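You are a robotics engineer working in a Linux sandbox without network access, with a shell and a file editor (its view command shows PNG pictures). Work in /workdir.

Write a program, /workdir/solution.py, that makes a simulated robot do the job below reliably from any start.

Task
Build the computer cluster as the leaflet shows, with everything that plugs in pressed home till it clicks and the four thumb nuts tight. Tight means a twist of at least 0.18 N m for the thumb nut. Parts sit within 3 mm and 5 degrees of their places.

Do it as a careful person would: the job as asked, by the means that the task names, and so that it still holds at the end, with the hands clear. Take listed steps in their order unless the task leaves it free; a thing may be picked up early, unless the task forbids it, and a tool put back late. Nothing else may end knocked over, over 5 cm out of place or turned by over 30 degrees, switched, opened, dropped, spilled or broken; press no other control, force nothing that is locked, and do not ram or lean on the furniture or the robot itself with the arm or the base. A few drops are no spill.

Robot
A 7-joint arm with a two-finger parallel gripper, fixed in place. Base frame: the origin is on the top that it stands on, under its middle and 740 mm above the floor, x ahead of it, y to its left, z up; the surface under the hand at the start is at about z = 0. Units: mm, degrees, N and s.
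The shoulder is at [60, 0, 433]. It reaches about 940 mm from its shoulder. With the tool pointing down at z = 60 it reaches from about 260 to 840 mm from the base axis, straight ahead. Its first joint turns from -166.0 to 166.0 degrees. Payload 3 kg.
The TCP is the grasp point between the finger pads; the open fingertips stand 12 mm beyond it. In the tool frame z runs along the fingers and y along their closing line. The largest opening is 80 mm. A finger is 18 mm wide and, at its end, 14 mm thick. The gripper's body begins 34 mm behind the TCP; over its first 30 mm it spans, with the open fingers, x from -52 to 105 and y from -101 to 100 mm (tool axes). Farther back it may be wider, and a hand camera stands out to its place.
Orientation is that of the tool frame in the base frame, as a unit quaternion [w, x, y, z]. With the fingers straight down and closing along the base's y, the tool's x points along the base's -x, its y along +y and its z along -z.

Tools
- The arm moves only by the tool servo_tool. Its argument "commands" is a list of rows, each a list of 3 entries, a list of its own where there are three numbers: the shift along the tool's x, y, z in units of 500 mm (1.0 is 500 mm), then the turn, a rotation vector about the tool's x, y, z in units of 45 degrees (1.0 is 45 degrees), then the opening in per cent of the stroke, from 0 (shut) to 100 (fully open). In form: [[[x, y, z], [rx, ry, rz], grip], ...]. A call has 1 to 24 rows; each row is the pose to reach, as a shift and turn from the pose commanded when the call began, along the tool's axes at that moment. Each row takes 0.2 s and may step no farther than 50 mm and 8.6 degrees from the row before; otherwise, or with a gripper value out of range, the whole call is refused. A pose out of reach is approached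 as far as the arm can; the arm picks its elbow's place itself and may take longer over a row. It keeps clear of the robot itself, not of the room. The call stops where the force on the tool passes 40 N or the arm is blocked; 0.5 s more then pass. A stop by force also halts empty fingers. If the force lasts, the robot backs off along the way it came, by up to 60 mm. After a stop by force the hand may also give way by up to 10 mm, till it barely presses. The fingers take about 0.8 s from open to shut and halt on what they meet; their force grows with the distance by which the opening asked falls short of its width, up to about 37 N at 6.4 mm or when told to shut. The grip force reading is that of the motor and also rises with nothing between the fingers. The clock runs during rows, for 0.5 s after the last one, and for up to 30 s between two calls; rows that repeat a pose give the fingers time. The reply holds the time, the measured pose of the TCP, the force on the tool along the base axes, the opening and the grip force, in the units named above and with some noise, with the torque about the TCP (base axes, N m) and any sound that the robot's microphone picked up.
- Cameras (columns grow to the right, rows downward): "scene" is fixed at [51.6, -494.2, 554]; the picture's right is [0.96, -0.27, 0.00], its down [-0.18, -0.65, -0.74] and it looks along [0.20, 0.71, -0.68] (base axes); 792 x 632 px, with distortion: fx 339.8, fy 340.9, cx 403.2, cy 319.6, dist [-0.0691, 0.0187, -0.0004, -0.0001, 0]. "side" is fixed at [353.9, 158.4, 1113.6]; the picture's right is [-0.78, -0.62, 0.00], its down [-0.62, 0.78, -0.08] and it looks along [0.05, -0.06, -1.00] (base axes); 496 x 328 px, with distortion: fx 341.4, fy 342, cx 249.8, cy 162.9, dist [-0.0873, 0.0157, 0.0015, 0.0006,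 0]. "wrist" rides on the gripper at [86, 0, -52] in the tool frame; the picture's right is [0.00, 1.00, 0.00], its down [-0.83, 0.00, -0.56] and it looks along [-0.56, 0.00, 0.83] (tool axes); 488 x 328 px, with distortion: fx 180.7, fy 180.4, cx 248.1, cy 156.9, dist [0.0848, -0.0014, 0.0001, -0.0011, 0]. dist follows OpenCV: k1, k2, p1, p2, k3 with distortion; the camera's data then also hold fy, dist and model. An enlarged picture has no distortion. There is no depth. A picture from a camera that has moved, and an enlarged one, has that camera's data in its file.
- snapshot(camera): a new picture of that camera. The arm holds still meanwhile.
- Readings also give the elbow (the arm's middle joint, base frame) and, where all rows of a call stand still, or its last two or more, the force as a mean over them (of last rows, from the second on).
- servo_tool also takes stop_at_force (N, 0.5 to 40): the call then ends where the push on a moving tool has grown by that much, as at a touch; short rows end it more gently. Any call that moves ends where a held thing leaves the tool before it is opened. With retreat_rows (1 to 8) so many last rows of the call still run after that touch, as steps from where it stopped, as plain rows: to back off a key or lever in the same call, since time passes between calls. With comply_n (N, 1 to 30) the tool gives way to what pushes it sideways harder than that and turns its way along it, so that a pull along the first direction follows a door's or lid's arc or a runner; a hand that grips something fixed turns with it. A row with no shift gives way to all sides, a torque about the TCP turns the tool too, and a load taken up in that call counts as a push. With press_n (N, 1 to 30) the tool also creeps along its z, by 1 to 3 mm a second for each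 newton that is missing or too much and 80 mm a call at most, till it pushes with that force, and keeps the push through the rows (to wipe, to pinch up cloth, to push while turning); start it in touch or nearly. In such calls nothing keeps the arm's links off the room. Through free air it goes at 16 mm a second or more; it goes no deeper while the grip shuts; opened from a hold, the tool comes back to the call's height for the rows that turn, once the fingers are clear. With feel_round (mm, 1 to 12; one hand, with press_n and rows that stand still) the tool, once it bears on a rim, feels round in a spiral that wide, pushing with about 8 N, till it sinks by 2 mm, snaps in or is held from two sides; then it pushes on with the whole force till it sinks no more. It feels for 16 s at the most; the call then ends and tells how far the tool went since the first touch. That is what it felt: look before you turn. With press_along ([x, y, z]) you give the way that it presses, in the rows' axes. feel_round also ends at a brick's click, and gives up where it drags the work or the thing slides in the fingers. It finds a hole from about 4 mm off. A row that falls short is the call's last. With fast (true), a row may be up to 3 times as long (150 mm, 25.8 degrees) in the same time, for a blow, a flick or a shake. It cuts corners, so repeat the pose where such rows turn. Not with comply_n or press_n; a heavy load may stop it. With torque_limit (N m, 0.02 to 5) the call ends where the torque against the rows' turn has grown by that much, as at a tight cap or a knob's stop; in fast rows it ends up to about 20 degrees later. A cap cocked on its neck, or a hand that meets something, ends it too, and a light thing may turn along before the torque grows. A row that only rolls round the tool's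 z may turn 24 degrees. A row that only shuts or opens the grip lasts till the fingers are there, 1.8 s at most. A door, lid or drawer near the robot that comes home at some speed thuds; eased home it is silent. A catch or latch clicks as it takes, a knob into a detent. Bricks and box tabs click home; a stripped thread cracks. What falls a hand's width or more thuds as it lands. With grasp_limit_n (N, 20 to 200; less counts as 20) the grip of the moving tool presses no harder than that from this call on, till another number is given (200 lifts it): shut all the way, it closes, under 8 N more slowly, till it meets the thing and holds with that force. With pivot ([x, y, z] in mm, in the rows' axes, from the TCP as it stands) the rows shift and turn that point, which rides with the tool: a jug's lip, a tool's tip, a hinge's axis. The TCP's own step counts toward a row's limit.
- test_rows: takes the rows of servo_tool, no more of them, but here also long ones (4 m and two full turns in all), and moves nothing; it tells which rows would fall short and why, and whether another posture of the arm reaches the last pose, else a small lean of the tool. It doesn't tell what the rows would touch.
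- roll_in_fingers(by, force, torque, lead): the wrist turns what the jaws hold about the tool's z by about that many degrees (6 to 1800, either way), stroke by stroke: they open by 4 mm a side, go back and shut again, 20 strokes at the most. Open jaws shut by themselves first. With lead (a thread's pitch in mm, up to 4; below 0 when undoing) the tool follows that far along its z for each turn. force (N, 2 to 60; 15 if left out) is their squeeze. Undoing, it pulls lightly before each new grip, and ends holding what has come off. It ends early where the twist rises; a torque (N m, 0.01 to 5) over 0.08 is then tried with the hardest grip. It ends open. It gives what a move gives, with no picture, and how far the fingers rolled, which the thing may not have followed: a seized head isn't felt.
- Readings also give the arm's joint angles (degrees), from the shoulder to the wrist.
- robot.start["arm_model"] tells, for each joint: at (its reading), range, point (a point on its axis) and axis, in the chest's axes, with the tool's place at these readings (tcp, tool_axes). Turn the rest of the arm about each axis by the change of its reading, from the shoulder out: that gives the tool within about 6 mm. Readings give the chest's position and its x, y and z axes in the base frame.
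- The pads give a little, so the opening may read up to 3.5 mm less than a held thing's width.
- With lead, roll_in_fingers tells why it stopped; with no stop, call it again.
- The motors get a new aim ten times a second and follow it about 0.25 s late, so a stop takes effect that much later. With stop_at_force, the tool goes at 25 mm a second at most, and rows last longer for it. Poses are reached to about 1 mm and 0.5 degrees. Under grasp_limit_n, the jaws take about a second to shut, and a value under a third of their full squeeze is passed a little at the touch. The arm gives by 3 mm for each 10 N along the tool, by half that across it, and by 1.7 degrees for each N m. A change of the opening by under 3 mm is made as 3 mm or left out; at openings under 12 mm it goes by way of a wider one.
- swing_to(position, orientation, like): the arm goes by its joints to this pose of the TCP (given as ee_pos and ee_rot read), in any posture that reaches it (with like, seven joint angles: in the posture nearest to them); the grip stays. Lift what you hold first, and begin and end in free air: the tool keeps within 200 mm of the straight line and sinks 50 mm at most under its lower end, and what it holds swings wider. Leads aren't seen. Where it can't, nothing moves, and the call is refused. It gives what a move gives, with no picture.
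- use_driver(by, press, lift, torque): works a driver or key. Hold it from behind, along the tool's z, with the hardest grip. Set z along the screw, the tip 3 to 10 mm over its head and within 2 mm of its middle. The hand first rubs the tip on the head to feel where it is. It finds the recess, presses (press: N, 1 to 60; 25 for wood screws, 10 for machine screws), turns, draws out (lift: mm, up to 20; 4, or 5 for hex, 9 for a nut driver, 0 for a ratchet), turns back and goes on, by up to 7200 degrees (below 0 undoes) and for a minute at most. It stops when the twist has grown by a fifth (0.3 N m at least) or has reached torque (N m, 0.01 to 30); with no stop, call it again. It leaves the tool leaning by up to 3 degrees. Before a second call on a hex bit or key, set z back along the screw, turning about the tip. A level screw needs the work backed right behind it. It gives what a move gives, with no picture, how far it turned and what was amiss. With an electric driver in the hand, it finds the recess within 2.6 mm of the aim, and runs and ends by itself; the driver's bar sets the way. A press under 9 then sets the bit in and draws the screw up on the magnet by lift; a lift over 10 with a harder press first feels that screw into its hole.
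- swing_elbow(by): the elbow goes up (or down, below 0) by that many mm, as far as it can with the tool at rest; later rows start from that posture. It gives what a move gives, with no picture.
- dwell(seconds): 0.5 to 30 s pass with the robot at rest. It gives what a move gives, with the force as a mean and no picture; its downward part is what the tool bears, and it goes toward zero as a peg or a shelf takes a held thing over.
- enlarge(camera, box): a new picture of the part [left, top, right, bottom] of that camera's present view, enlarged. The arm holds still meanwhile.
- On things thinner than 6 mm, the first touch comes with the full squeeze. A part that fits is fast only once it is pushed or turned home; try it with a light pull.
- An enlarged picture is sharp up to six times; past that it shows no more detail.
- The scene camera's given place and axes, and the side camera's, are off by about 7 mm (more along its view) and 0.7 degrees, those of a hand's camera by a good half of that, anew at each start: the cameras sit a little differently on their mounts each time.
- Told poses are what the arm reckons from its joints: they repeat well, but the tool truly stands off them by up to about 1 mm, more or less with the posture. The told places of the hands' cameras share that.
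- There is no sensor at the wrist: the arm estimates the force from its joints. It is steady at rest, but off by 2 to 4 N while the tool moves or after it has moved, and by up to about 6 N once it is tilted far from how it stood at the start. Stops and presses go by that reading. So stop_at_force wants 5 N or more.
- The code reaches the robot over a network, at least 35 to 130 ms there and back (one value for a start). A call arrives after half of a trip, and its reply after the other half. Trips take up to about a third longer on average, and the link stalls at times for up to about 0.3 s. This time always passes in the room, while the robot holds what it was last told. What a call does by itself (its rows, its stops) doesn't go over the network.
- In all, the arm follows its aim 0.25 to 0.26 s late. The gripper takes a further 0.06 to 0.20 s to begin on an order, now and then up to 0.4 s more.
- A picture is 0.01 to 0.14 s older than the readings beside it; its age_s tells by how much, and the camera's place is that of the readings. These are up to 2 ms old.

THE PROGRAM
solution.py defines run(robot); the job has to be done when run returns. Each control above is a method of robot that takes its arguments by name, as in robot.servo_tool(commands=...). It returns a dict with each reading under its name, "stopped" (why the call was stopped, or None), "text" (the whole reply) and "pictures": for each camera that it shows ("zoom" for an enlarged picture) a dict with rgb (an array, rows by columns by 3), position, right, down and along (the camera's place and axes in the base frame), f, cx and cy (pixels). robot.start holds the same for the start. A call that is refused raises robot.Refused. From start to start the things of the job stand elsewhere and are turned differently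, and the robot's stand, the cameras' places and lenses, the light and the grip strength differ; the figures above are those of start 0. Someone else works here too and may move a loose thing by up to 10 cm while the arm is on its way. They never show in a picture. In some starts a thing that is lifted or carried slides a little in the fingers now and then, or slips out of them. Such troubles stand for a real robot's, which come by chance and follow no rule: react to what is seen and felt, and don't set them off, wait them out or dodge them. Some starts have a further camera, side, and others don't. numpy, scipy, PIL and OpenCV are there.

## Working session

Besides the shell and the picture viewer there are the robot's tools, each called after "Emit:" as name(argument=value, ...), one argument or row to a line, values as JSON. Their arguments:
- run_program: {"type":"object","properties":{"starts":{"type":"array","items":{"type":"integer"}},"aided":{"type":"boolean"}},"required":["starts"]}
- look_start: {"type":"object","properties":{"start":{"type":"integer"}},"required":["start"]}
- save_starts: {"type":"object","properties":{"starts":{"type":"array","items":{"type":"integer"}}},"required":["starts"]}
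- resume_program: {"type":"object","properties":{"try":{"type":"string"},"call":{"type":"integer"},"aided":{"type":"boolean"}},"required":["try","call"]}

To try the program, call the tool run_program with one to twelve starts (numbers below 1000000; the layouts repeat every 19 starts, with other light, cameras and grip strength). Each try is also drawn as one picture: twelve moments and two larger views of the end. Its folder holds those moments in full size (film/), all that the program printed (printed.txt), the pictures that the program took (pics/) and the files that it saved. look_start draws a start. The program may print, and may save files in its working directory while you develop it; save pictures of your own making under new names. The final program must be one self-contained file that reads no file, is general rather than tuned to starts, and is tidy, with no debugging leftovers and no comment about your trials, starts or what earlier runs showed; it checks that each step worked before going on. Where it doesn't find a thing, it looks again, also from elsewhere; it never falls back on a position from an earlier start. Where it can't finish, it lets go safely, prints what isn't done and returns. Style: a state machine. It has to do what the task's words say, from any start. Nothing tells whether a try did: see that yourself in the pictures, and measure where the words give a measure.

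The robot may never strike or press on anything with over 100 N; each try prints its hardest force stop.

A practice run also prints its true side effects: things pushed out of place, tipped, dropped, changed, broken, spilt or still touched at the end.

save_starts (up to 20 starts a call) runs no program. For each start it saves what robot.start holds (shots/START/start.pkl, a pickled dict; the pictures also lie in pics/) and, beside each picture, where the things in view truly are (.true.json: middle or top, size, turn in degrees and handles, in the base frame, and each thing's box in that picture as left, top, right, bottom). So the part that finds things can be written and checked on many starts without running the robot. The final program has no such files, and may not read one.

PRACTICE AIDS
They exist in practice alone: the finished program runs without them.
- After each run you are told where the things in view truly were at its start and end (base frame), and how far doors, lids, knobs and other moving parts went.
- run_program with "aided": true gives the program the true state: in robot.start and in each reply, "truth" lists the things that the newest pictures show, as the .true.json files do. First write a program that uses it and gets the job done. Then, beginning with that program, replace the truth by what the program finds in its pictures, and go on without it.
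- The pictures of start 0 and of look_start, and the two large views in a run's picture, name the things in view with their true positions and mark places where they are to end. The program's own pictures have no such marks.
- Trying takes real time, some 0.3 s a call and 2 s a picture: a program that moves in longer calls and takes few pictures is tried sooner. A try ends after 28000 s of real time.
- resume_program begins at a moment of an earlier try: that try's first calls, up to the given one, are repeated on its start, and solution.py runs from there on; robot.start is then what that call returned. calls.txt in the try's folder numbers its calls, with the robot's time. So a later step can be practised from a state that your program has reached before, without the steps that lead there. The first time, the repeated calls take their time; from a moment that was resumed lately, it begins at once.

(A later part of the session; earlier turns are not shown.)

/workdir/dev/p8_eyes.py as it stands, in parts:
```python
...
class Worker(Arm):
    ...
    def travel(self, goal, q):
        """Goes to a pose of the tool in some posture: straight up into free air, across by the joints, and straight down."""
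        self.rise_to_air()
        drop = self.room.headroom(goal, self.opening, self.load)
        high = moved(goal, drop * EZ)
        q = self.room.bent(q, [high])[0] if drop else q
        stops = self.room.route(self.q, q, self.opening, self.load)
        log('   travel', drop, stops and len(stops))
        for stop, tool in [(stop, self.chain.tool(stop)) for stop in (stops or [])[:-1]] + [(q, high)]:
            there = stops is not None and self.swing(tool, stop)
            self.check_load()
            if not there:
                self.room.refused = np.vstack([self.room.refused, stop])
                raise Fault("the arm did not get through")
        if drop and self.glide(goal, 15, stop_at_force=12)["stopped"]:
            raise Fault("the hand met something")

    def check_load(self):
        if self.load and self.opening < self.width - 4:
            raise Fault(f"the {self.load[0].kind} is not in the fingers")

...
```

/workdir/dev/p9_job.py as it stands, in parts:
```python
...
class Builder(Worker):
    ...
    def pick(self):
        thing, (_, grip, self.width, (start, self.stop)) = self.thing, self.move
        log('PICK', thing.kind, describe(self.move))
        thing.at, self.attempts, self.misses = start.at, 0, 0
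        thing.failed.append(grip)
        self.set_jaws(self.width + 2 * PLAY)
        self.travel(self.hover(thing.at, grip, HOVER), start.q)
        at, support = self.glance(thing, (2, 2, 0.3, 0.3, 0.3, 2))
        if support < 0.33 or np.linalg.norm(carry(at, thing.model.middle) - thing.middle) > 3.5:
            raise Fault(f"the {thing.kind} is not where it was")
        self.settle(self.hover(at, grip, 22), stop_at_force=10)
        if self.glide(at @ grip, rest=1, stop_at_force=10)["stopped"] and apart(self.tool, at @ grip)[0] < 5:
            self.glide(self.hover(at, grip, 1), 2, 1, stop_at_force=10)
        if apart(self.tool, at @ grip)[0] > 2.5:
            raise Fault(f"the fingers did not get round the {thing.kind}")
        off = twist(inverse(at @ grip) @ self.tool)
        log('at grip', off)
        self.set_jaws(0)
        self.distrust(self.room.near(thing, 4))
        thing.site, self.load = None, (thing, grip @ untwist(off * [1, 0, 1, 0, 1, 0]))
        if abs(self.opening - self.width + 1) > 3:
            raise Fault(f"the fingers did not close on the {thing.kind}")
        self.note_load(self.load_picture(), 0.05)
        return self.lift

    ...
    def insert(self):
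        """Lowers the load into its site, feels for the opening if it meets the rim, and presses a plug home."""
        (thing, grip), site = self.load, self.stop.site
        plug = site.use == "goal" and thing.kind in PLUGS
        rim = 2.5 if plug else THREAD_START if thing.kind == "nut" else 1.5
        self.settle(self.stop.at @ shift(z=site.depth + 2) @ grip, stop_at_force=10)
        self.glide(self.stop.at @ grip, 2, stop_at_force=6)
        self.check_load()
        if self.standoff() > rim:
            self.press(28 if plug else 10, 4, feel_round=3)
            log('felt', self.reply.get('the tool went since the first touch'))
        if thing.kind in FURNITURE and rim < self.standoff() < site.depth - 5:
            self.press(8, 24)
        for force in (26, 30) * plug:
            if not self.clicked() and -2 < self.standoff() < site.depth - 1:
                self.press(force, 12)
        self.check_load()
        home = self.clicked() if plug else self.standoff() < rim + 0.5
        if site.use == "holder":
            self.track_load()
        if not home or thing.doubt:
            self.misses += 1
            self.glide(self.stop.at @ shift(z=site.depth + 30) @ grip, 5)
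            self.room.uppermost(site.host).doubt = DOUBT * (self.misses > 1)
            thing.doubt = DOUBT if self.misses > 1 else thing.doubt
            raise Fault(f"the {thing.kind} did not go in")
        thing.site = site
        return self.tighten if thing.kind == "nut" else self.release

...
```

Emit:
run_program(
  starts=[39,45,47,48,49,50,56,40,51,38,53,54],
)

```text
start 39: the program ran to its end; ended at 2943 s after 2751 calls; force stops 4, the hardest at 147 N; side effects: none; picture: runs/027_start39/film.png
truly, at the start (base frame, mm): carrier board middle [126.0, 445.0, 6.0], turned -168.0 degrees; spacer tube middle [183.0, 184.0, 30.0], turned 27.0 degrees; spacer tube middle [472.0, 13.0, 30.0], turned 153.0 degrees; spacer tube middle [203.0, -278.0, 30.0], turned 114.0 degrees; spacer tube middle [386.0, 143.0, 30.0], turned 87.0 degrees; fan deck middle [248.0, -114.0, 12.0], turned -90.0 degrees; red computer card middle [279.0, 297.0, 11.0], turned 105.0 degrees; plug-in drive middle [405.0, 192.0, 5.0], turned -146.0 degrees; yellow computer card middle [375.0, 545.0, 8.0], turned 77.0 degrees; plug-in drive middle [592.0, 412.0, 5.0], turned 23.0 degrees; blue computer card middle [382.0, 90.0, 8.0], turned 174.0 degrees; plug-in drive middle [450.0, 71.0, 5.0], turned -37.0 degrees; purple computer card middle [468.0, 273.0, 8.0], turned 134.0 degrees; plug-in drive middle [187.0, 583.0, 5.0], turned 146.0 degrees; power module middle [471.0, -60.0, 10.0], turned -172.0 degrees; plug-in fuse middle [372.0, 2.0, 3.0], turned -136.0 degrees
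truly, at the end (base frame, mm): carrier board middle [284.0, 150.0, 22.0], turned -90.0 degrees; spacer tube middle [173.0, 375.0, 30.0], turned 22.0 degrees; spacer tube middle [575.0, -250.0, 30.0], turned 172.0 degrees; spacer tube middle [250.0, -275.0, 30.0], turned -155.0 degrees; spacer tube middle [76.0, 750.0, 30.0], turned 173.0 degrees; fan deck middle [175.0, 500.0, 12.0], turned 1.0 degrees; red computer card middle [306.0, 218.0, 45.0], turned -90.0 degrees; plug-in drive middle [248.0, 182.0, 43.0], turned -90.0 degrees; yellow computer card middle [306.0, 178.0, 45.0], turned -90.0 degrees; plug-in drive middle [589.0, 444.0, 5.0], turned 11.0 degrees; blue computer card middle [306.0, 138.0, 45.0], turned -90.0 degrees; plug-in drive middle [248.0, 222.0, 43.0], turned -90.0 degrees; purple computer card middle [305.0, 98.0, 45.0], turned -90.0 degrees; plug-in drive middle [248.0, 142.0, 43.0], turned -91.0 degrees; power module middle [575.0, -100.0, 10.0], turned 89.0 degrees; thumb nut middle [174.0, -300.0, 8.0], turned -71.0 degrees
Not done: 1 x drive not built in; 1 x fuse not built in; 1 x power not built in; 4 x spacer not built in; 1 x deck not built in; 4 x nut not built in

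start 45: the program ran to its end; ended at 3116 s after 2203 calls; force stops 0; side effects: none; picture: runs/027_start45/film.png
truly, at the start (base frame, mm): carrier board middle [396.0, 249.0, 6.0], turned -128.0 degrees; spacer tube middle [412.0, -384.0, 30.0], turned -24.0 degrees; spacer tube middle [254.0, 80.0, 30.0], turned 47.0 degrees; spacer tube middle [20.0, -323.0, 30.0], turned -178.0 degrees; spacer tube middle [353.0, -428.0, 30.0], turned 144.0 degrees; fan deck middle [129.0, -183.0, 12.0], turned -129.0 degrees; red computer card middle [554.0, -127.0, 8.0], turned 161.0 degrees; plug-in drive middle [347.0, 260.0, 16.0], turned 52.0 degrees; yellow computer card middle [724.0, 239.0, 8.0], turned 60.0 degrees; plug-in drive middle [549.0, 26.0, 5.0], turned 118.0 degrees; blue computer card middle [481.0, -92.0, 8.0], turned -3.0 degrees; plug-in drive middle [457.0, 136.0, 5.0], turned -137.0 degrees; purple computer card middle [823.0, 128.0, 8.0], turned 26.0 degrees; plug-in drive middle [315.0, 216.0, 15.0], turned -38.0 degrees; power module middle [158.0, -411.0, 12.0], turned -135.0 degrees; plug-in fuse middle [214.0, -236.0, 3.0], turned -45.0 degrees
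truly, at the end (base frame, mm): carrier board middle [376.0, -23.0, 22.0], turned -133.0 degrees; spacer tube middle [483.0, 15.0, 48.0], turned -5.0 degrees; spacer tube middle [270.0, -61.0, 48.0], turned 100.0 degrees; spacer tube middle [408.0, 86.0, 48.0], turned -35.0 degrees; spacer tube middle [344.0, -131.0, 48.0], turned 94.0 degrees; fan deck middle [377.0, -24.0, 89.0], turned 47.0 degrees; red computer card middle [438.0, 11.0, 45.0], turned -133.0 degrees; plug-in drive middle [399.0, 54.0, 43.0], turned 46.0 degrees; yellow computer card middle [411.0, -18.0, 45.0], turned -133.0 degrees; plug-in drive middle [371.0, 25.0, 43.0], turned 46.0 degrees; blue computer card middle [383.0, -47.0, 45.0], turned -133.0 degrees; plug-in drive middle [344.0, -4.0, 43.0], turned -135.0 degrees; purple computer card middle [356.0, -76.0, 45.0], turned -133.0 degrees; plug-in drive middle [317.0, -33.0, 43.0], turned 46.0 degrees; power module middle [329.0, -93.0, 38.0], turned -133.0 degrees; plug-in fuse middle [300.0, -66.0, 31.0], turned 47.0 degrees
The cluster is built.

start 47: the program ran to its end; ended at 2658 s after 1922 calls; force stops 0; side effects: none; picture: runs/027_start47/film.png
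truly, at the start (base frame, mm): carrier board middle [224.0, 361.0, 6.0], turned -100.0 degrees; spacer tube middle [302.0, -303.0, 30.0], turned 158.0 degrees; spacer tube middle [385.0, -160.0, 34.0], turned 104.0 degrees; spacer tube middle [352.0, -434.0, 30.0], turned 179.0 degrees; spacer tube middle [443.0, -233.0, 34.0], turned -34.0 degrees; fan deck middle [169.0, -254.0, 12.0], turned -111.0 degrees; red computer card middle [524.0, 309.0, 8.0], turned 47.0 degrees; plug-in drive middle [152.0, 373.0, 6.0], turned 170.0 degrees; yellow computer card middle [503.0, 457.0, 8.0], turned -160.0 degrees; plug-in drive middle [432.0, 84.0, 5.0], turned 140.0 degrees; blue computer card middle [437.0, 139.0, 8.0], turned -100.0 degrees; plug-in drive middle [285.0, 242.0, 5.0], turned 148.0 degrees; purple computer card middle [412.0, 459.0, 8.0], turned 141.0 degrees; plug-in drive middle [386.0, 199.0, 5.0], turned 10.0 degrees; power module middle [573.0, -308.0, 10.0], turned -26.0 degrees; plug-in fuse middle [291.0, -408.0, 3.0], turned -160.0 degrees
truly, at the end (base frame, mm): carrier board middle [283.0, 49.0, 22.0], turned -90.0 degrees; spacer tube middle [334.0, -52.0, 48.0], turned 64.0 degrees; spacer tube middle [333.0, 150.0, 48.0], turned -144.0 degrees; spacer tube middle [232.0, -53.0, 48.0], turned 51.0 degrees; spacer tube middle [231.0, 149.0, 48.0], turned 65.0 degrees; fan deck middle [283.0, 49.0, 89.0], turned 90.0 degrees; red computer card middle [305.0, 117.0, 45.0], turned -90.0 degrees; plug-in drive middle [246.0, 121.0, 43.0], turned -90.0 degrees; yellow computer card middle [305.0, 77.0, 45.0], turned -90.0 degrees; plug-in drive middle [247.0, 1.0, 43.0], turned -90.0 degrees; blue computer card middle [304.0, 37.0, 45.0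], turned -90.0 degrees; plug-in drive middle [246.0, 81.0, 43.0], turned -90.0 degrees; purple computer card middle [305.0, -3.0, 45.0], turned -90.0 degrees; plug-in drive middle [247.0, 41.0, 43.0], turned -90.0 degrees; power module middle [297.0, -34.0, 38.0], turned -90.0 degrees; plug-in fuse middle [257.0, -34.0, 31.0], turned -90.0 degrees
The cluster is built.

start 48: the program ran to its end; ended at 2932 s after 2186 calls; force stops 2, the hardest at 40 N; side effects: none; picture: runs/027_start48/film.png
truly, at the start (base frame, mm): carrier board middle [161.0, 365.0, 6.0], turned -50.0 degrees; spacer tube middle [275.0, -323.0, 30.0], turned -113.0 degrees; spacer tube middle [312.0, -128.0, 30.0], turned 94.0 degrees; spacer tube middle [466.0, -430.0, 30.0], turned 50.0 degrees; spacer tube middle [286.0, -261.0, 30.0], turned 138.0 degrees; fan deck middle [134.0, -232.0, 12.0], turned -98.0 degrees; red computer card middle [390.0, 78.0, 8.0], turned -17.0 degrees; plug-in drive middle [299.0, 348.0, 5.0], turned -124.0 degrees; yellow computer card middle [451.0, 198.0, 16.0], turned 91.0 degrees; plug-in drive middle [365.0, 494.0, 5.0], turned -2.0 degrees; blue computer card middle [443.0, 151.0, 8.0], turned 150.0 degrees; plug-in drive middle [619.0, 372.0, 5.0], turned 154.0 degrees; purple computer card middle [460.0, 44.0, 8.0], turned 20.0 degrees; plug-in drive middle [171.0, 261.0, 7.0], turned -153.0 degrees; power module middle [409.0, -44.0, 10.0], turned -39.0 degrees; plug-in fuse middle [284.0, -380.0, 3.0], turned 83.0 degrees
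truly, at the end (base frame, mm): carrier board middle [282.0, 50.0, 22.0], turned -90.0 degrees; spacer tube middle [229.0, -51.0, 48.0], turned -114.0 degrees; spacer tube middle [334.0, 151.0, 48.0], turned -120.0 degrees; spacer tube middle [332.0, -51.0, 48.0], turned -2.0 degrees; spacer tube middle [231.0, 152.0, 48.0], turned -123.0 degrees; fan deck middle [281.0, 51.0, 89.0], turned 89.0 degrees; plug-in drive middle [246.0, 2.0, 43.0], turned -90.0 degrees; yellow computer card middle [304.0, 78.0, 45.0], turned -90.0 degrees; plug-in drive middle [246.0, 82.0, 43.0], turned -90.0 degrees; blue computer card middle [304.0, 38.0, 45.0], turned -90.0 degrees; plug-in drive middle [246.0, 42.0, 43.0], turned -90.0 degrees; plug-in drive middle [246.0, 122.0, 43.0], turned -91.0 degrees; power module middle [296.0, -33.0, 38.0], turned -90.0 degrees; plug-in fuse middle [256.0, -33.0, 31.0], turned -90.0 degrees; thumb nut middle [231.0, 152.0, 88.0], turned 104.0 degrees; thumb nut middle [332.0, -51.0, 88.0], turned 34.0 degrees
The cluster is built.

start 49: the program ran to its end; ended at 3071 s after 2541 calls; force stops 0; side effects: none; picture: runs/027_start49/film.png
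truly, at the start (base frame, mm): carrier board middle [208.0, 531.0, 6.0], turned -91.0 degrees; spacer tube middle [435.0, 344.0, 30.0], turned 52.0 degrees; spacer tube middle [185.0, 314.0, 30.0], turned -36.0 degrees; spacer tube middle [345.0, -227.0, 30.0], turned -54.0 degrees; spacer tube middle [448.0, 16.0, 34.0], turned -80.0 degrees; fan deck middle [229.0, -35.0, 12.0], turned -94.0 degrees; red computer card middle [369.0, 647.0, 8.0], turned 93.0 degrees; plug-in drive middle [224.0, 577.0, 17.0], turned -105.0 degrees; yellow computer card middle [420.0, 286.0, 8.0], turned -164.0 degrees; plug-in drive middle [406.0, 744.0, 5.0], turned -26.0 degrees; blue computer card middle [493.0, 589.0, 8.0], turned 172.0 degrees; plug-in drive middle [330.0, 528.0, 8.0], turned -180.0 degrees; purple computer card middle [336.0, 745.0, 8.0], turned 156.0 degrees; plug-in drive middle [197.0, 435.0, 14.0], turned 85.0 degrees; power module middle [448.0, 174.0, 10.0], turned 172.0 degrees; plug-in fuse middle [395.0, 200.0, 3.0], turned 120.0 degrees
truly, at the end (base frame, mm): carrier board middle [283.0, 249.0, 22.0], turned -90.0 degrees; spacer tube middle [334.0, 149.0, 48.0], turned 54.0 degrees; spacer tube middle [232.0, 350.0, 48.0], turned 85.0 degrees; spacer tube middle [335.0, 350.0, 48.0], turned -24.0 degrees; spacer tube middle [233.0, 148.0, 48.0], turned 1.0 degrees; fan deck middle [283.0, 249.0, 89.0], turned 90.0 degrees; red computer card middle [304.0, 317.0, 45.0], turned -90.0 degrees; plug-in drive middle [247.0, 321.0, 43.0], turned 91.0 degrees; yellow computer card middle [305.0, 277.0, 45.0], turned -90.0 degrees; plug-in drive middle [247.0, 241.0, 43.0], turned -90.0 degrees; blue computer card middle [305.0, 237.0, 45.0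], turned -90.0 degrees; plug-in drive middle [247.0, 201.0, 43.0], turned -89.0 degrees; purple computer card middle [305.0, 197.0, 45.0], turned -90.0 degrees; plug-in drive middle [247.0, 281.0, 43.0], turned 91.0 degrees; power module middle [297.0, 166.0, 38.0], turned -90.0 degrees; plug-in fuse middle [257.0, 166.0, 31.0], turned -89.0 degrees
Not done: 1 x nut not built in

start 50: the program ran to its end; ended at 2610 s after 2135 calls; force stops 0; side effects: none; picture: runs/027_start50/film.png
truly, at the start (base frame, mm): carrier board middle [135.0, 343.0, 6.0], turned -8.0 degrees; spacer tube middle [355.0, -183.0, 34.0], turned -26.0 degrees; spacer tube middle [399.0, -21.0, 30.0], turned 137.0 degrees; spacer tube middle [434.0, -132.0, 34.0], turned -115.0 degrees; spacer tube middle [347.0, -387.0, 30.0], turned -45.0 degrees; fan deck middle [188.0, -249.0, 12.0], turned -62.0 degrees; red computer card middle [392.0, 125.0, 8.0], turned -43.0 degrees; plug-in drive middle [276.0, 320.0, 5.0], turned -70.0 degrees; yellow computer card middle [316.0, 210.0, 8.0], turned 46.0 degrees; plug-in drive middle [458.0, 244.0, 7.0], turned -77.0 degrees; blue computer card middle [281.0, 414.0, 8.0], turned 174.0 degrees; plug-in drive middle [247.0, 232.0, 5.0], turned -89.0 degrees; purple computer card middle [463.0, 136.0, 8.0], turned 65.0 degrees; plug-in drive middle [452.0, -24.0, 5.0], turned -133.0 degrees; power module middle [539.0, -276.0, 10.0], turned -59.0 degrees; plug-in fuse middle [609.0, -210.0, 3.0], turned -16.0 degrees
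truly, at the end (base frame, mm): carrier board middle [283.0, 49.0, 22.0], turned -90.0 degrees; spacer tube middle [468.0, 62.0, 30.0], turned -48.0 degrees; spacer tube middle [232.0, -51.0, 48.0], turned 113.0 degrees; spacer tube middle [334.0, 151.0, 48.0], turned 113.0 degrees; spacer tube middle [333.0, -52.0, 48.0], turned 158.0 degrees; fan deck middle [188.0, -249.0, 12.0], turned -62.0 degrees; red computer card middle [305.0, 117.0, 45.0], turned -90.0 degrees; plug-in drive middle [247.0, 41.0, 43.0], turned 90.0 degrees; yellow computer card middle [305.0, 77.0, 45.0], turned -90.0 degrees; plug-in drive middle [247.0, 121.0, 43.0], turned -90.0 degrees; blue computer card middle [304.0, 37.0, 45.0], turned -90.0 degrees; plug-in drive middle [247.0, 1.0, 43.0], turned 89.0 degrees; purple computer card middle [305.0, -3.0, 45.0], turned -90.0 degrees; plug-in drive middle [247.0, 81.0, 43.0], turned -90.0 degrees; power module middle [296.0, -34.0, 38.0], turned -90.0 degrees; plug-in fuse middle [256.0, -34.0, 31.0], turned -90.0 degrees
Not done: 1 x spacer not built in; 1 x deck not built in; 4 x nut not built in

start 56: the program ran to its end; ended at 2621 s after 1929 calls; force stops 0; side effects: none; picture: runs/027_start56/film.png
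truly, at the start (base frame, mm): carrier board middle [248.0, 335.0, 6.0], turned -88.0 degrees; spacer tube middle [375.0, -25.0, 30.0], turned -81.0 degrees; spacer tube middle [394.0, -212.0, 34.0], turned 128.0 degrees; spacer tube middle [572.0, -346.0, 30.0], turned 132.0 degrees; spacer tube middle [462.0, -191.0, 30.0], turned 86.0 degrees; fan deck middle [184.0, -213.0, 12.0], turned -110.0 degrees; red computer card middle [307.0, 200.0, 8.0], turned -81.0 degrees; plug-in drive middle [333.0, 450.0, 5.0], turned 29.0 degrees; yellow computer card middle [413.0, 463.0, 8.0], turned -14.0 degrees; plug-in drive middle [263.0, 381.0, 17.0], turned -90.0 degrees; blue computer card middle [453.0, -12.0, 8.0], turned 174.0 degrees; plug-in drive middle [559.0, 309.0, 5.0], turned -59.0 degrees; purple computer card middle [406.0, 174.0, 8.0], turned 40.0 degrees; plug-in drive middle [324.0, 382.0, 7.0], turned -180.0 degrees; power module middle [399.0, -361.0, 12.0], turned -87.0 degrees; plug-in fuse middle [447.0, -403.0, 3.0], turned -175.0 degrees
truly, at the end (base frame, mm): carrier board middle [283.0, 49.0, 22.0], turned -90.0 degrees; spacer tube middle [335.0, -52.0, 48.0], turned -23.0 degrees; spacer tube middle [233.0, 150.0, 48.0], turned 125.0 degrees; spacer tube middle [335.0, 150.0, 48.0], turned -24.0 degrees; spacer tube middle [232.0, -52.0, 48.0], turned 64.0 degrees; fan deck middle [284.0, 49.0, 89.0], turned 90.0 degrees; red computer card middle [306.0, 117.0, 45.0], turned -90.0 degrees; plug-in drive middle [247.0, 1.0, 43.0], turned -90.0 degrees; yellow computer card middle [305.0, 77.0, 45.0], turned -90.0 degrees; plug-in drive middle [247.0, 121.0, 43.0], turned 90.0 degrees; blue computer card middle [305.0, 37.0, 45.0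], turned -90.0 degrees; plug-in drive middle [247.0, 41.0, 43.0], turned -90.0 degrees; plug-in drive middle [247.0, 81.0, 43.0], turned -90.0 degrees; power module middle [296.0, -34.0, 38.0], turned -90.0 degrees; plug-in fuse middle [257.0, -34.0, 31.0], turned -90.0 degrees; thumb nut middle [233.0, 151.0, 88.0], turned -24.0 degrees
The cluster is built.

start 40: the program ran to its end; ended at 1955 s after 1428 calls; force stops 0; side effects: none; picture: runs/027_start40/film.png
truly, at the start (base frame, mm): carrier board middle [174.0, 440.0, 6.0], turned -107.0 degrees; spacer tube middle [327.0, 8.0, 30.0], turned 8.0 degrees; spacer tube middle [397.0, 255.0, 30.0], turned -17.0 degrees; spacer tube middle [200.0, -264.0, 30.0], turned -155.0 degrees; spacer tube middle [579.0, -251.0, 30.0], turned -36.0 degrees; fan deck middle [217.0, -116.0, 12.0], turned -94.0 degrees; red computer card middle [348.0, 546.0, 8.0], turned 90.0 degrees; plug-in drive middle [131.0, 229.0, 5.0], turned -118.0 degrees; yellow computer card middle [444.0, 309.0, 8.0], turned -90.0 degrees; plug-in drive middle [103.0, 443.0, 6.0], turned 163.0 degrees; blue computer card middle [393.0, 64.0, 8.0], turned 56.0 degrees; plug-in drive middle [397.0, 183.0, 5.0], turned 10.0 degrees; purple computer card middle [443.0, 572.0, 8.0], turned 155.0 degrees; plug-in drive middle [118.0, 344.0, 7.0], turned -110.0 degrees; power module middle [401.0, -43.0, 14.0], turned 8.0 degrees; plug-in fuse middle [475.0, 42.0, 3.0], turned 18.0 degrees
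truly, at the end (base frame, mm): carrier board middle [282.0, 149.0, 22.0], turned -90.0 degrees; spacer tube middle [327.0, 8.0, 30.0], turned 8.0 degrees; spacer tube middle [397.0, 253.0, 30.0], turned -20.0 degrees; spacer tube middle [200.0, -264.0, 30.0], turned -155.0 degrees; spacer tube middle [579.0, -251.0, 30.0], turned -36.0 degrees; fan deck middle [217.0, -116.0, 12.0], turned -94.0 degrees; red computer card middle [304.0, 217.0, 45.0], turned -90.0 degrees; plug-in drive middle [131.0, 229.0, 5.0], turned -118.0 degrees; yellow computer card middle [304.0, 177.0, 45.0], turned -90.0 degrees; plug-in drive middle [246.0, 221.0, 43.0], turned -90.0 degrees; blue computer card middle [304.0, 137.0, 45.0], turned -90.0 degrees; plug-in drive middle [246.0, 141.0, 43.0], turned -90.0 degrees; purple computer card middle [304.0, 97.0, 45.0], turned -90.0 degrees; plug-in drive middle [246.0, 181.0, 43.0], turned -90.0 degrees; power module middle [401.0, -43.0, 14.0], turned 8.0 degrees; plug-in fuse middle [475.0, 42.0, 3.0], turned 18.0 degrees
Not done: 1 x drive not built in; 1 x fuse not built in; 1 x power not built in; 4 x spacer not built in; 1 x deck not built in; 4 x nut not built in

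start 51: the program ran to its end; ended at 1631 s after 1127 calls; force stops 0; side effects: none; picture: runs/027_start51/film.png
truly, at the start (base frame, mm): carrier board middle [220.0, 427.0, 6.0], turned -113.0 degrees; spacer tube middle [388.0, 35.0, 30.0], turned 77.0 degrees; spacer tube middle [439.0, 83.0, 30.0], turned 66.0 degrees; spacer tube middle [295.0, -238.0, 30.0], turned 150.0 degrees; spacer tube middle [477.0, 5.0, 30.0], turned -47.0 degrees; fan deck middle [151.0, -256.0, 12.0], turned -102.0 degrees; red computer card middle [358.0, 480.0, 9.0], turned 65.0 degrees; plug-in drive middle [169.0, 237.0, 5.0], turned -94.0 degrees; yellow computer card middle [460.0, 150.0, 8.0], turned 160.0 degrees; plug-in drive middle [296.0, 412.0, 8.0], turned 155.0 degrees; blue computer card middle [185.0, 90.0, 8.0], turned 166.0 degrees; plug-in drive middle [401.0, 175.0, 5.0], turned -135.0 degrees; purple computer card middle [457.0, 449.0, 8.0], turned 21.0 degrees; plug-in drive middle [302.0, 476.0, 13.0], turned 157.0 degrees; power module middle [391.0, -451.0, 10.0], turned -155.0 degrees; plug-in fuse middle [291.0, -114.0, 3.0], turned 113.0 degrees
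truly, at the end (base frame, mm): carrier board middle [283.0, 51.0, 22.0], turned -90.0 degrees; spacer tube middle [374.0, -2.0, 7.0], turned 176.0 degrees; spacer tube middle [457.0, 9.0, 7.0], turned 157.0 degrees; spacer tube middle [295.0, -238.0, 30.0], turned 150.0 degrees; spacer tube middle [477.0, 5.0, 30.0], turned -47.0 degrees; fan deck middle [151.0, -256.0, 12.0], turned -102.0 degrees; red computer card middle [305.0, 119.0, 45.0], turned -90.0 degrees; plug-in drive middle [169.0, 237.0, 5.0], turned -94.0 degrees; yellow computer card middle [305.0, 79.0, 45.0], turned -90.0 degrees; plug-in drive middle [76.0, 499.0, 5.0], turned 180.0 degrees; blue computer card middle [101.0, 209.0, 8.0], turned 167.0 degrees; plug-in drive middle [401.0, 175.0, 5.0], turned -135.0 degrees; purple computer card middle [305.0, -1.0, 45.0], turned -90.0 degrees; plug-in drive middle [76.0, 600.0, 5.0], turned 0.0 degrees; power module middle [391.0, -451.0, 10.0], turned -155.0 degrees; plug-in fuse middle [291.0, -114.0, 3.0], turned 113.0 degrees
Not done: 1 x blue not built in; 4 x drive not built in; 1 x fuse not built in; 1 x power not built in; 4 x spacer not built in; 1 x deck not built in; 4 x nut not built in

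start 38: the program ran to its end; ended at 2687 s after 1889 calls; force stops 0; side effects: none; picture: runs/027_start38/film.png
truly, at the start (base frame, mm): carrier board middle [629.0, 271.0, 6.0], turned -137.0 degrees; spacer tube middle [274.0, 39.0, 30.0], turned 78.0 degrees; spacer tube middle [469.0, -354.0, 30.0], turned -46.0 degrees; spacer tube middle [517.0, -157.0, 30.0], turned 167.0 degrees; spacer tube middle [430.0, -266.0, 7.0], turned 49.0 degrees; fan deck middle [190.0, -113.0, 12.0], turned -142.0 degrees; red computer card middle [587.0, -33.0, 8.0], turned -149.0 degrees; plug-in drive middle [360.0, 223.0, 5.0], turned -63.0 degrees; yellow computer card middle [648.0, 67.0, 15.0], turned 54.0 degrees; plug-in drive middle [417.0, 293.0, 5.0], turned 65.0 degrees; blue computer card middle [455.0, -101.0, 8.0], turned 140.0 degrees; plug-in drive middle [520.0, 324.0, 5.0], turned 14.0 degrees; purple computer card middle [636.0, 31.0, 8.0], turned 139.0 degrees; plug-in drive middle [873.0, 75.0, 5.0], turned 134.0 degrees; power module middle [368.0, -331.0, 10.0], turned -32.0 degrees; plug-in fuse middle [78.0, -242.0, 3.0], turned -178.0 degrees
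truly, at the end (base frame, mm): carrier board middle [447.0, 46.0, 22.0], turned -134.0 degrees; spacer tube middle [340.0, 10.0, 48.0], turned -156.0 degrees; spacer tube middle [413.0, -60.0, 48.0], turned 72.0 degrees; spacer tube middle [554.0, 84.0, 48.0], turned 112.0 degrees; spacer tube middle [481.0, 155.0, 48.0], turned -46.0 degrees; fan deck middle [447.0, 47.0, 89.0], turned 46.0 degrees; red computer card middle [510.0, 80.0, 45.0], turned -134.0 degrees; plug-in drive middle [387.0, 37.0, 43.0], turned -135.0 degrees; yellow computer card middle [482.0, 51.0, 45.0], turned -134.0 degrees; plug-in drive middle [415.0, 66.0, 43.0], turned -135.0 degrees; blue computer card middle [454.0, 22.0, 45.0], turned -134.0 degrees; plug-in drive middle [443.0, 94.0, 43.0], turned -134.0 degrees; purple computer card middle [426.0, -6.0, 45.0], turned -134.0 degrees; plug-in drive middle [471.0, 123.0, 43.0], turned -134.0 degrees; power module middle [399.0, -23.0, 38.0], turned -134.0 degrees; plug-in fuse middle [370.0, 5.0, 31.0], turned -134.0 degrees
The cluster is built.

start 53: the program ran to its end; ended at 2899 s after 2081 calls; force stops 0; side effects: none; picture: runs/027_start53/film.png
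truly, at the start (base frame, mm): carrier board middle [537.0, 324.0, 6.0], turned -147.0 degrees; spacer tube middle [400.0, -141.0, 30.0], turned 150.0 degrees; spacer tube middle [80.0, -250.0, 30.0], turned 2.0 degrees; spacer tube middle [514.0, 18.0, 30.0], turned 128.0 degrees; spacer tube middle [344.0, -399.0, 30.0], turned 57.0 degrees; fan deck middle [186.0, -119.0, 12.0], turned -136.0 degrees; red computer card middle [722.0, 289.0, 8.0], turned 45.0 degrees; plug-in drive middle [822.0, 288.0, 5.0], turned 58.0 degrees; yellow computer card middle [822.0, 178.0, 8.0], turned -90.0 degrees; plug-in drive middle [757.0, 214.0, 8.0], turned 44.0 degrees; blue computer card middle [622.0, 23.0, 8.0], turned -111.0 degrees; plug-in drive middle [450.0, 345.0, 6.0], turned 123.0 degrees; purple computer card middle [681.0, 62.0, 12.0], turned -24.0 degrees; plug-in drive middle [560.0, 258.0, 6.0], turned -57.0 degrees; power module middle [454.0, -126.0, 10.0], turned 137.0 degrees; plug-in fuse middle [444.0, -52.0, 3.0], turned -57.0 degrees
truly, at the end (base frame, mm): carrier board middle [376.0, 48.0, 22.0], turned -135.0 degrees; spacer tube middle [412.0, 155.0, 48.0], turned -129.0 degrees; spacer tube middle [484.0, 83.0, 48.0], turned -43.0 degrees; spacer tube middle [340.0, -59.0, 48.0], turned 79.0 degrees; spacer tube middle [269.0, 13.0, 48.0], turned -7.0 degrees; fan deck middle [376.0, 49.0, 89.0], turned -135.0 degrees; red computer card middle [439.0, 80.0, 45.0], turned -135.0 degrees; plug-in drive middle [345.0, 68.0, 43.0], turned -135.0 degrees; yellow computer card middle [411.0, 52.0, 45.0], turned -135.0 degrees; plug-in drive middle [316.0, 39.0, 43.0], turned -135.0 degrees; blue computer card middle [383.0, 24.0, 45.0],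 turned -135.0 degrees; plug-in drive middle [373.0, 96.0, 43.0], turned -135.0 degrees; purple computer card middle [354.0, -4.0, 45.0], turned -135.0 degrees; plug-in drive middle [401.0, 124.0, 43.0], turned -135.0 degrees; power module middle [327.0, -21.0, 38.0], turned -135.0 degrees; plug-in fuse middle [299.0, 7.0, 31.0], turned -135.0 degrees
The cluster is built.

start 54: the program ran to its end; ended at 2719 s after 1953 calls; force stops 0; side effects: none; picture: runs/027_start54/film.png
truly, at the start (base frame, mm): carrier board middle [197.0, 613.0, 6.0], turned -85.0 degrees; spacer tube middle [366.0, -64.0, 30.0], turned -134.0 degrees; spacer tube middle [359.0, 60.0, 34.0], turned 64.0 degrees; spacer tube middle [575.0, 26.0, 30.0], turned 52.0 degrees; spacer tube middle [349.0, 170.0, 34.0], turned -14.0 degrees; fan deck middle [198.0, 81.0, 12.0], turned -91.0 degrees; red computer card middle [400.0, 403.0, 8.0], turned 132.0 degrees; plug-in drive middle [268.0, 582.0, 6.0], turned 5.0 degrees; yellow computer card middle [490.0, 599.0, 8.0], turned 0.0 degrees; plug-in drive middle [283.0, 769.0, 5.0], turned 43.0 degrees; blue computer card middle [503.0, 695.0, 8.0], turned -37.0 degrees; plug-in drive middle [401.0, 477.0, 5.0], turned 2.0 degrees; purple computer card middle [382.0, 577.0, 29.0], turned 130.0 degrees; plug-in drive middle [153.0, 512.0, 7.0], turned 151.0 degrees; power module middle [205.0, -110.0, 10.0], turned -23.0 degrees; plug-in fuse middle [561.0, 79.0, 3.0], turned 147.0 degrees
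truly, at the end (base frame, mm): carrier board middle [283.0, 349.0, 22.0], turned -90.0 degrees; spacer tube middle [334.0, 249.0, 48.0], turned -6.0 degrees; spacer tube middle [334.0, 450.0, 48.0], turned -86.0 degrees; spacer tube middle [232.0, 249.0, 48.0], turned -69.0 degrees; spacer tube middle [232.0, 450.0, 48.0], turned -127.0 degrees; fan deck middle [283.0, 349.0, 89.0], turned -90.0 degrees; red computer card middle [305.0, 417.0, 45.0], turned -90.0 degrees; plug-in drive middle [247.0, 421.0, 43.0], turned -90.0 degrees; yellow computer card middle [305.0, 377.0, 45.0], turned -90.0 degrees; plug-in drive middle [247.0, 301.0, 43.0], turned -90.0 degrees; blue computer card middle [305.0, 337.0, 45.0], turned -90.0 degrees; plug-in drive middle [247.0, 341.0, 43.0], turned -90.0 degrees; purple computer card middle [305.0, 297.0, 45.0], turned -90.0 degrees; plug-in drive middle [247.0, 381.0, 43.0], turned -90.0 degrees; power module middle [297.0, 266.0, 38.0], turned -90.0 degrees; plug-in fuse middle [258.0, 266.0, 31.0], turned 90.0 degrees
The cluster is built.
```

```bash
cd /workdir/runs; for r in 027_*; do echo -n "$r picks $(grep -c '^PICK' $r/log.txt) $(grep '^== ' $r/log.txt | tail -1 | awk '{print "wall",$8,"cpu",$10,$11}'): "; grep -E "^FAULT|SLID|^DRAG|EARLY" $r/log.txt | sed -E 's/.*load (\w+).*SLID/slid-\1/; s/FAULT the //; s/ is not in the fingers/-LOST/; s/ is not where it was/-where/; s/ did not go in/-noin/; s/arm did not get through/route/; s/fingers did not /f-/; s/^DRAG (\w+) (\w+).*/drag-\1-\2/' | cut -c1-30 | sort | uniq -c | awk '{$1=$1};1' | tr '\n' ';'; echo; done; grep -h PRESS 027_start39/log.txt 027_start48/log.txt | cut -c1-200
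```

```text
027_start38 picks 38 wall 5215 cpu 257 299MB: 1 drive-LOST;1 drive-where;1 nut-where;1 slid-drive;
027_start39 picks 29 wall 4901 cpu 505 331MB: 2 hand met something;5 route;1 slid-drive;1 slid-red;
027_start40 picks 20 wall 3919 cpu 850 367MB: 8 drag-drive-False;1 drive-LOST;1 drive-where;1 red-LOST;1 slid-drive;1 slid-yellow;1 yellow-LOST;
027_start45 picks 43 wall 5672 cpu 275 327MB: 1 drive-noin;1 purple-where;1 slid-drive;1 spacer-LOST;1 spacer-where;1 yellow-where;
027_start47 picks 35 wall 5115 cpu 208 290MB: 
027_start48 picks 39 wall 5443 cpu 241 319MB: 1 f-close on the nut;1 nut-LOST;2 slid-deck;1 slid-fuse;2 slid-power;1 slid-purple;1 slid-spacer;2 slid-yellow;2 yellow-LOST;
027_start49 picks 39 wall 5424 cpu 290 285MB: 1 EARLY STOP;1 nut-where;
027_start50 picks 40 wall 4374 cpu 317 314MB: 1 EARLY STOP;1 card tray-where;2 drive-LOST;1 drive-noin;5 f-close on the fuse;1 fuse-where;1 slid-board;2 slid-drive;1 slid-yellow;1 spacer-LOST;
027_start51 picks 14 wall 3692 cpu 1036 370MB: 2 blue-where;5 drag-blue-False;3 drag-blue-True;1 purple-LOST;2 route;1 slid-purple;3 slid-yellow;
027_start53 picks 42 wall 5538 cpu 252 299MB: 1 f-close on the drive;2 slid-drive;1 slid-nut;1 slid-purple;
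027_start54 picks 40 wall 5142 cpu 248 295MB: 
027_start56 picks 34 wall 5077 cpu 215 292MB: 1 red-where;1 route;
```

```bash
cd /workdir/dev; grep -n "force on the tool passed\|blocked\|FAULT" /workdir/runs/027_start39/log.txt | cut -c1-220 | head -20; grep -n "^   !" /workdir/runs/027_start39/log.txt | grep -v "changed by as\|press_n\|heard" | cut -c1-220 | head; grep -n "^   !" /workdir/runs/027_start48/log.txt | grep -v "changed by as\|press_n\|heard\|torque_limit" | cut -c1-220 | head
```

```text
18:FAULT the arm did not get through
628:   ! 1151 swing_to {} {'stopped': 'the force on the tool passed its limit at 40 N (the readings'} [-1.4, 0.9, 0.4]
629:FAULT the arm did not get through
782:   ! 1544 swing_to {} {'stopped': 'the force on the tool passed its limit at 147 N (the reading'} [-3.7, -1.5, 5.3]
783:FAULT the arm did not get through
810:FAULT the hand met something
881:FAULT the hand met something
886:   ! 1811 swing_to {} {'stopped': 'the force on the tool passed its limit at 44 N (the readings'} [-3.3, -1.2, 6.6]
887:FAULT the arm did not get through
892:   ! 1812 swing_to {} {'stopped': 'the force on the tool passed its limit at 40 N (the readings'} [-5.5, -1.5, 8.1]
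893:FAULT the arm did not get through
628:   ! 1151 swing_to {} {'stopped': 'the force on the tool passed its limit at 40 N (the readings'} [-1.4, 0.9, 0.4]
782:   ! 1544 swing_to {} {'stopped': 'the force on the tool passed its limit at 147 N (the reading'} [-3.7, -1.5, 5.3]
886:   ! 1811 swing_to {} {'stopped': 'the force on the tool passed its limit at 44 N (the readings'} [-3.3, -1.2, 6.6]
892:   ! 1812 swing_to {} {'stopped': 'the force on the tool passed its limit at 40 N (the readings'} [-5.5, -1.5, 8.1]
282:   ! 459 swing_to {} {'stopped': 'the held thing left the tool; the commanded pose is now the '} [-1.7, 0.2, 0.8]
335:   ! 549 swing_to {} {'stopped': 'the held thing left the tool; the commanded pose is now the '} [-0.3, 0.5, 0.3]
979:   ! 1540 servo_tool {} {'stopped': 'stopped in row 1: the force on the tool passed its limit at '} [0.8, 0.4, 0.4]
980:   ! 1541 servo_tool {} {'stopped': 'stopped in row 1: the force on the tool passed its limit at '} [-0.2, 2.5, 0.4]
1216:   ! 1979 servo_tool {} {'out of reach, approached as far as the arm can': "row 3 (row 3: the arm would meet the robot's body; short by "} [-0.6, 1.0, 0.6]
```

```bash
cd /workdir/dev; cat > rq.sh <<'P'
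#!/bin/bash
# rq.sh run regex: compact replies with joints
grep -E "^($2) " /workdir/runs/$1/replies.txt | sed -E "s/\{'position': \[([^]]*)\].*'like': \[([^]]*)\]\}/to[\1] like[\2]/; s/'press_along': \[[^]]*\]//; s/([0-9]\.[0-9])[0-9]+/\1/g" | sed -E 's/\| elbow.*//; s/\| gripper_force[^|]*//; s/\| ee_rot[^|]*//; s/\| torque[^|]*//; s/\| mean force[^|]*//; s/joint angles:/q/; s/ee_pos://; s/grip_width:/w/; s/servo_tool//; s/time: /t/' | cut -c1-${3:-300}
P
chmod +x rq.sh; sed -n 620,632p /workdir/runs/027_start39/log.txt | cut -c1-170; sed -n 772,786p /workdir/runs/027_start39/log.txt | cut -c1-170; ./rq.sh 027_start39 "115[01]|154[2-5]|181[0-2]" 380
```

```text
   travel 0 1
   travel 0 1
   travel 0 1
hunt [('drive', [508.0, 12.0, 24.0], 0.44), ('drive', [509.0, -12.0, 20.0], 0.31)]
== choose call 1145 t 1308 wall 2588 cpu 195 329MB
== inspect call 1145 t 1308 wall 2588 cpu 195 329MB
   travel 0 3
   travel 0 1
   ! 1151 swing_to {} {'stopped': 'the force on the tool passed its limit at 40 N (the readings'} [-1.4, 0.9, 0.4]
FAULT the arm did not get through
== recover call 1151 t 1331 wall 2608 cpu 196 329MB
== choose call 1151 t 1331 wall 2608 cpu 196 329MB
== inspect call 1151 t 1331 wall 2608 cpu 196 329MB
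   travel 0 1
   travel 0 1
   travel 0 1
   travel 0 1
   travel 0 1
hunt [('drive', [553.0, -10.0, 23.0], 0.43), ('drive', [549.0, 10.0, 29.0], 0.39)]
== choose call 1537 t 1697 wall 3284 cpu 268 331MB
== inspect call 1537 t 1697 wall 3284 cpu 268 331MB
   travel 0 3
   travel 0 2
   ! 1544 swing_to {} {'stopped': 'the force on the tool passed its limit at 147 N (the reading'} [-3.7, -1.5, 5.3]
FAULT the arm did not get through
== recover call 1544 t 1728 wall 3311 cpu 268 331MB
== choose call 1544 t 1728 wall 3311 cpu 268 331MB
== inspect call 1544 t 1728 wall 3311 cpu 268 331MB
1150 enlarge {'camera': 'wrist', 'box': [176, 75, 318, 171]}  3.4 times; it has an f, cx and cy of its own
1151 swing_to to[544.9, -8.9, 141.6] like[-0.1, 28.2, -2.9, 125.4, 14.6, 45.3, -105.0]  t1331.3 |  [535.4, 1.5, 139.9] | force: [-1.4, 0.9, 0.4] | w 13.3 | q [7.4, 25.8, -7.8, 131.4, 17.6, 36.9, -93.0] 
1542 enlarge {'camera': 'wrist', 'box': [176, 76, 319, 171]}  3.4 times; it has an f, cx and cy of its own
1543 swing_to to[573.4, -13.9, 270.6] like[16.5, 12.7, -19.6, 126.9, 11.5, 50.9, -78.8]  t1726.5 |  [573.0, -13.6, 270.9] | force: [-0.1, 0.3, -1.2] | w 20.8 | q [16.7, 12.5, -19.6, 127.3, 11.5, 50.6, -78.7] 
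1544 swing_to to[589.6, -31.6, 140.6] like[-1.9, 33.7, -3.6, 115.2, 13.3, 50.2, -105.5]  t1727.9 |  [589.3, -31.0, 189.2] | force: [-3.7, -1.5, 5.3] | w 20.8 | q [1.7, 26.0, -6.6, 119.8, 12.0, 49.4, -98.2] 
1545 swing_to to[552.6, -10.3, 178.1] like[8.5, 18.8, -8.7, 138.3, 7.1, 23.1, -96.3]  t1729.7 |  [553.1, -9.8, 177.9] | force: [-0.4, 0.1, 0.2] | w 20.8 | q [7.3, 18.8, -7.6, 138.4, 6.1, 22.9, -95.4] 
1810 swing_to to[618.0, -46.1, 200.0] like[-28.5, 30.3, 15.0, 116.1, 39.7, 53.4, -44.3]  t2004.5 |  [618.2, -45.8, 200.1] | force: [0.2, -0.4, -0.9] | w 22.4 | q [-28.9, 30.3, 15.5, 116.1, 39.3, 53.2, -44.0] 
1811 swing_to to[674.0, -50.7, 126.4] like[-25.4, 46.5, 13.5, 100.3, 37.3, 52.0, -43.1]  t2005.8 |  [652.3, -51.1, 166.9] | force: [-3.3, -1.2, 6.6] | w 26.6 | q [-28.1, 39.4, 15.1, 106.6, 37.7, 54.4, -44.0] 
1812 swing_to to[674.0, -50.7, 126.4] like[-39.8, 50.5, 29.5, 101.6, 21.4, 46.9, -34.1]  t2007.0 |  [654.0, -51.5, 166.5] | force: [-5.5, -1.5, 8.1] | w 26.6 | q [-30.6, 40.6, 17.9, 105.6, 34.8, 54.7, -42.5] 
```

```bash
cd /workdir/dev; sed -n 58,160p p4_body.py
```

```text
    """The arm's kinematics. Its methods take many postures at once."""

    # link, joint whose point it is measured from with the arm stretched, offset, radius
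    BALLS = [(0, 1, (-15, 0, -300), 100), (0, 1, (0, 0, -190), 72), (0, 1, (0, 0, -100), 82), (0, 1, (0, 0, 0), 110),
             (2, 3, (0, -45, 0), 66), (2, 3, (0, 45, 0), 66), (3, 3, (-82, 0, 90), 64), (4, 4, (0, 0, -200), 60),
             (4, 4, (0, 65, -110), 55), (4, 4, (0, 70, 0), 64), (5, 4, (0, 0, 0), 57), (5, 4, (-88, 0, -10), 55),
             (6, 4, (-88, 0, 70), 50), (6, 4, (-40, 0, 80), 42)]
    TRUNK = 4

    def __init__(self, start):
        model = start["arm_model"]
        chest = pose(start["chest position"], np.array(start["chest axes"]).T)
        self.lo, self.hi = np.array(model["range"]).T
        self.lo[3] = max(self.lo[3], STRETCHED)
        self.points, self.axes = carry(chest, model["point"]), unit(np.array(model["axis"]) @ chest[:3, :3].T)
        back = self.links(-np.array([model["at"]]))[0]
        self.points = np.array([carry(t, point) for t, point in zip(back, self.points)])
        self.axes = np.einsum("jab,jb->ja", back[:, :3, :3], self.axes)
        self.tip = back[-1] @ chest @ pose(model["tcp"], Rotation.from_matrix(np.array(model["tool_axes"]).T).as_matrix())
        self.shoulder = self.points[1]
        self.ball_links = [link for link, *_ in self.BALLS]
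        self.ball_places = np.array([np.r_[self.points[joint] + offset, 1] for _, joint, offset, _ in self.BALLS])
        self.radii = np.array([radius for *_, radius in self.BALLS], float)
        self.trunk = self.ball_places[:self.TRUNK, :3]

    def links(self, q):
        cross = np.cross(AXES, self.axes[:, None])
        a = np.radians(q)[..., None, None]
        spin = AXES + np.sin(a) * cross + (1 - np.cos(a)) * (cross @ cross)
        links = np.zeros(q.shape + (4, 4))
        links[..., :3, :3], links[..., 3, 3] = spin, 1
        links[..., :3, 3] = self.points - np.einsum("njab,jb->nja", spin, self.points)
        for k in range(1, 7):
            links[:, k] = links[:, k - 1] @ links[:, k]
        return links

    def tool(self, q):
        return self.links(np.atleast_2d(q))[:, -1].reshape(np.shape(q)[:-1] + (4, 4)) @ self.tip

    def balls(self, q):
        return np.einsum("nkab,kb->nka", self.links(q)[:, self.ball_links], self.ball_places)[..., :3]

    def margin(self, q):
        """Degrees left to the nearest stop."""
        return np.minimum(q - self.lo, self.hi - q).min(-1)

    def eased(self, q):
        """The postures, drawn back from the stops."""
        return np.clip(q, self.lo + 4, self.hi - 4)

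    def strain(self, q):
        """How awkward a posture is, and the slope of that."""
        low, high = np.exp((self.lo - q) / 10), np.exp((q - self.hi) / 10)
        aside = np.array([0, 0, 1, 0, 0.2, 0, 0]) / 150 ** 2
        return (low + high + aside * q ** 2).sum(-1), (high - low) / 10 + 2 * aside * q

    def solve(self, goals, q, steps, ease=0.0):
        """Moves postures to their goals, the shortest way as the servo does, or with ease away from the stops.

        Gives the postures and which of them got there.
        """
        for step in range(steps + 1):
            links = self.links(q)
            tool = links[:, -1] @ self.tip
            swivel = Rotation.from_matrix(goals[..., :3, :3] @ tool[:, :3, :3].transpose(0, 2, 1)).as_rotvec()
            error = np.c_[goals[..., :3, 3] - tool[:, :3, 3], 300 * swivel]
            if step == steps:
                return q, np.linalg.norm(error, axis=1) < 1.5
            axes = np.einsum("njab,jb->nja", links[..., :3, :3], self.axes)
            points = np.einsum("njab,jb->nja", links[..., :3, :3], self.points) + links[..., :3, 3]
            slope = np.concatenate([np.cross(axes, tool[:, None, :3, 3] - points), 300 * axes], 2) * np.radians(1)
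            drift = np.clip(-ease * self.strain(q)[1], -6, 6) * (step < steps - 4)
            gram = slope.transpose(0, 2, 1) @ slope + 0.01 * np.eye(6)
            rest = error - np.einsum("nj,nja->na", drift, slope)
            change = drift + (slope @ np.linalg.solve(gram, rest[..., None]))[..., 0]
            change *= np.minimum(1, 25 / np.abs(change).max(1, keepdims=True).clip(1e-9))
            q = np.clip(q + change, self.lo, self.hi)

    def legs(self, a, b):
        """Postures that split a swing into parts in which the tool stays near the straight line."""
        places = self.tool(np.linspace(a, b, 9))[:, :3, 3]
        stray = np.linalg.norm(places - np.linspace(places[0], places[-1], 9), axis=1).max()
        if stray > 100 or places[:, 2].min() < min(places[0, 2], places[-1, 2]) - 30 or np.abs(a - b)[:6].max() > 80:
            return self.legs(a, (a + b) / 2) + self.legs((a + b) / 2, b)
        return [b] if np.abs(a - b).max() > 0.05 else []

    def postures(self, goals, near):
        """Several tries at a posture for each goal: an array goals x tries x 7, and which are good."""
        goals = np.array(goals)
        seeds = np.array([near] + [(0, 25, side * 40 * flip, 140, side * (20 + 120 * flip), 25 - 40 * flip, 0)
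                                   for side in (-1, 1) for flip in (0, 1)], float)
        q = np.tile(seeds, (len(goals), 1, 1))
        q[:, 1:, 0] = heading((goals[:, :3, 3] - self.shoulder).T)[:, None] - 0.6 * seeds[1:, 2]
        goals, q = np.repeat(goals, len(seeds), 0), q.reshape(-1, 7)
        for _ in range(3):
            own = self.tool(q)[:, :3, :3].transpose(0, 2, 1) @ goals[:, :3, :3]
            roll = np.degrees(np.arctan2(own[:, 1, 0] - own[:, 0, 1], own[:, 0, 0] + own[:, 1, 1]))
            middle = (self.lo[6] + self.hi[6]) / 2
            q[:, 6] = np.clip((q[:, 6] + roll - middle + 180) % 360 - 180 + middle, self.lo[6], self.hi[6])
            q, there = self.solve(goals, q, 10, ease=200)
        return q.reshape(-1, len(seeds), 7), (there & (self.margin(q) > 3)).reshape(-1, len(seeds))
```

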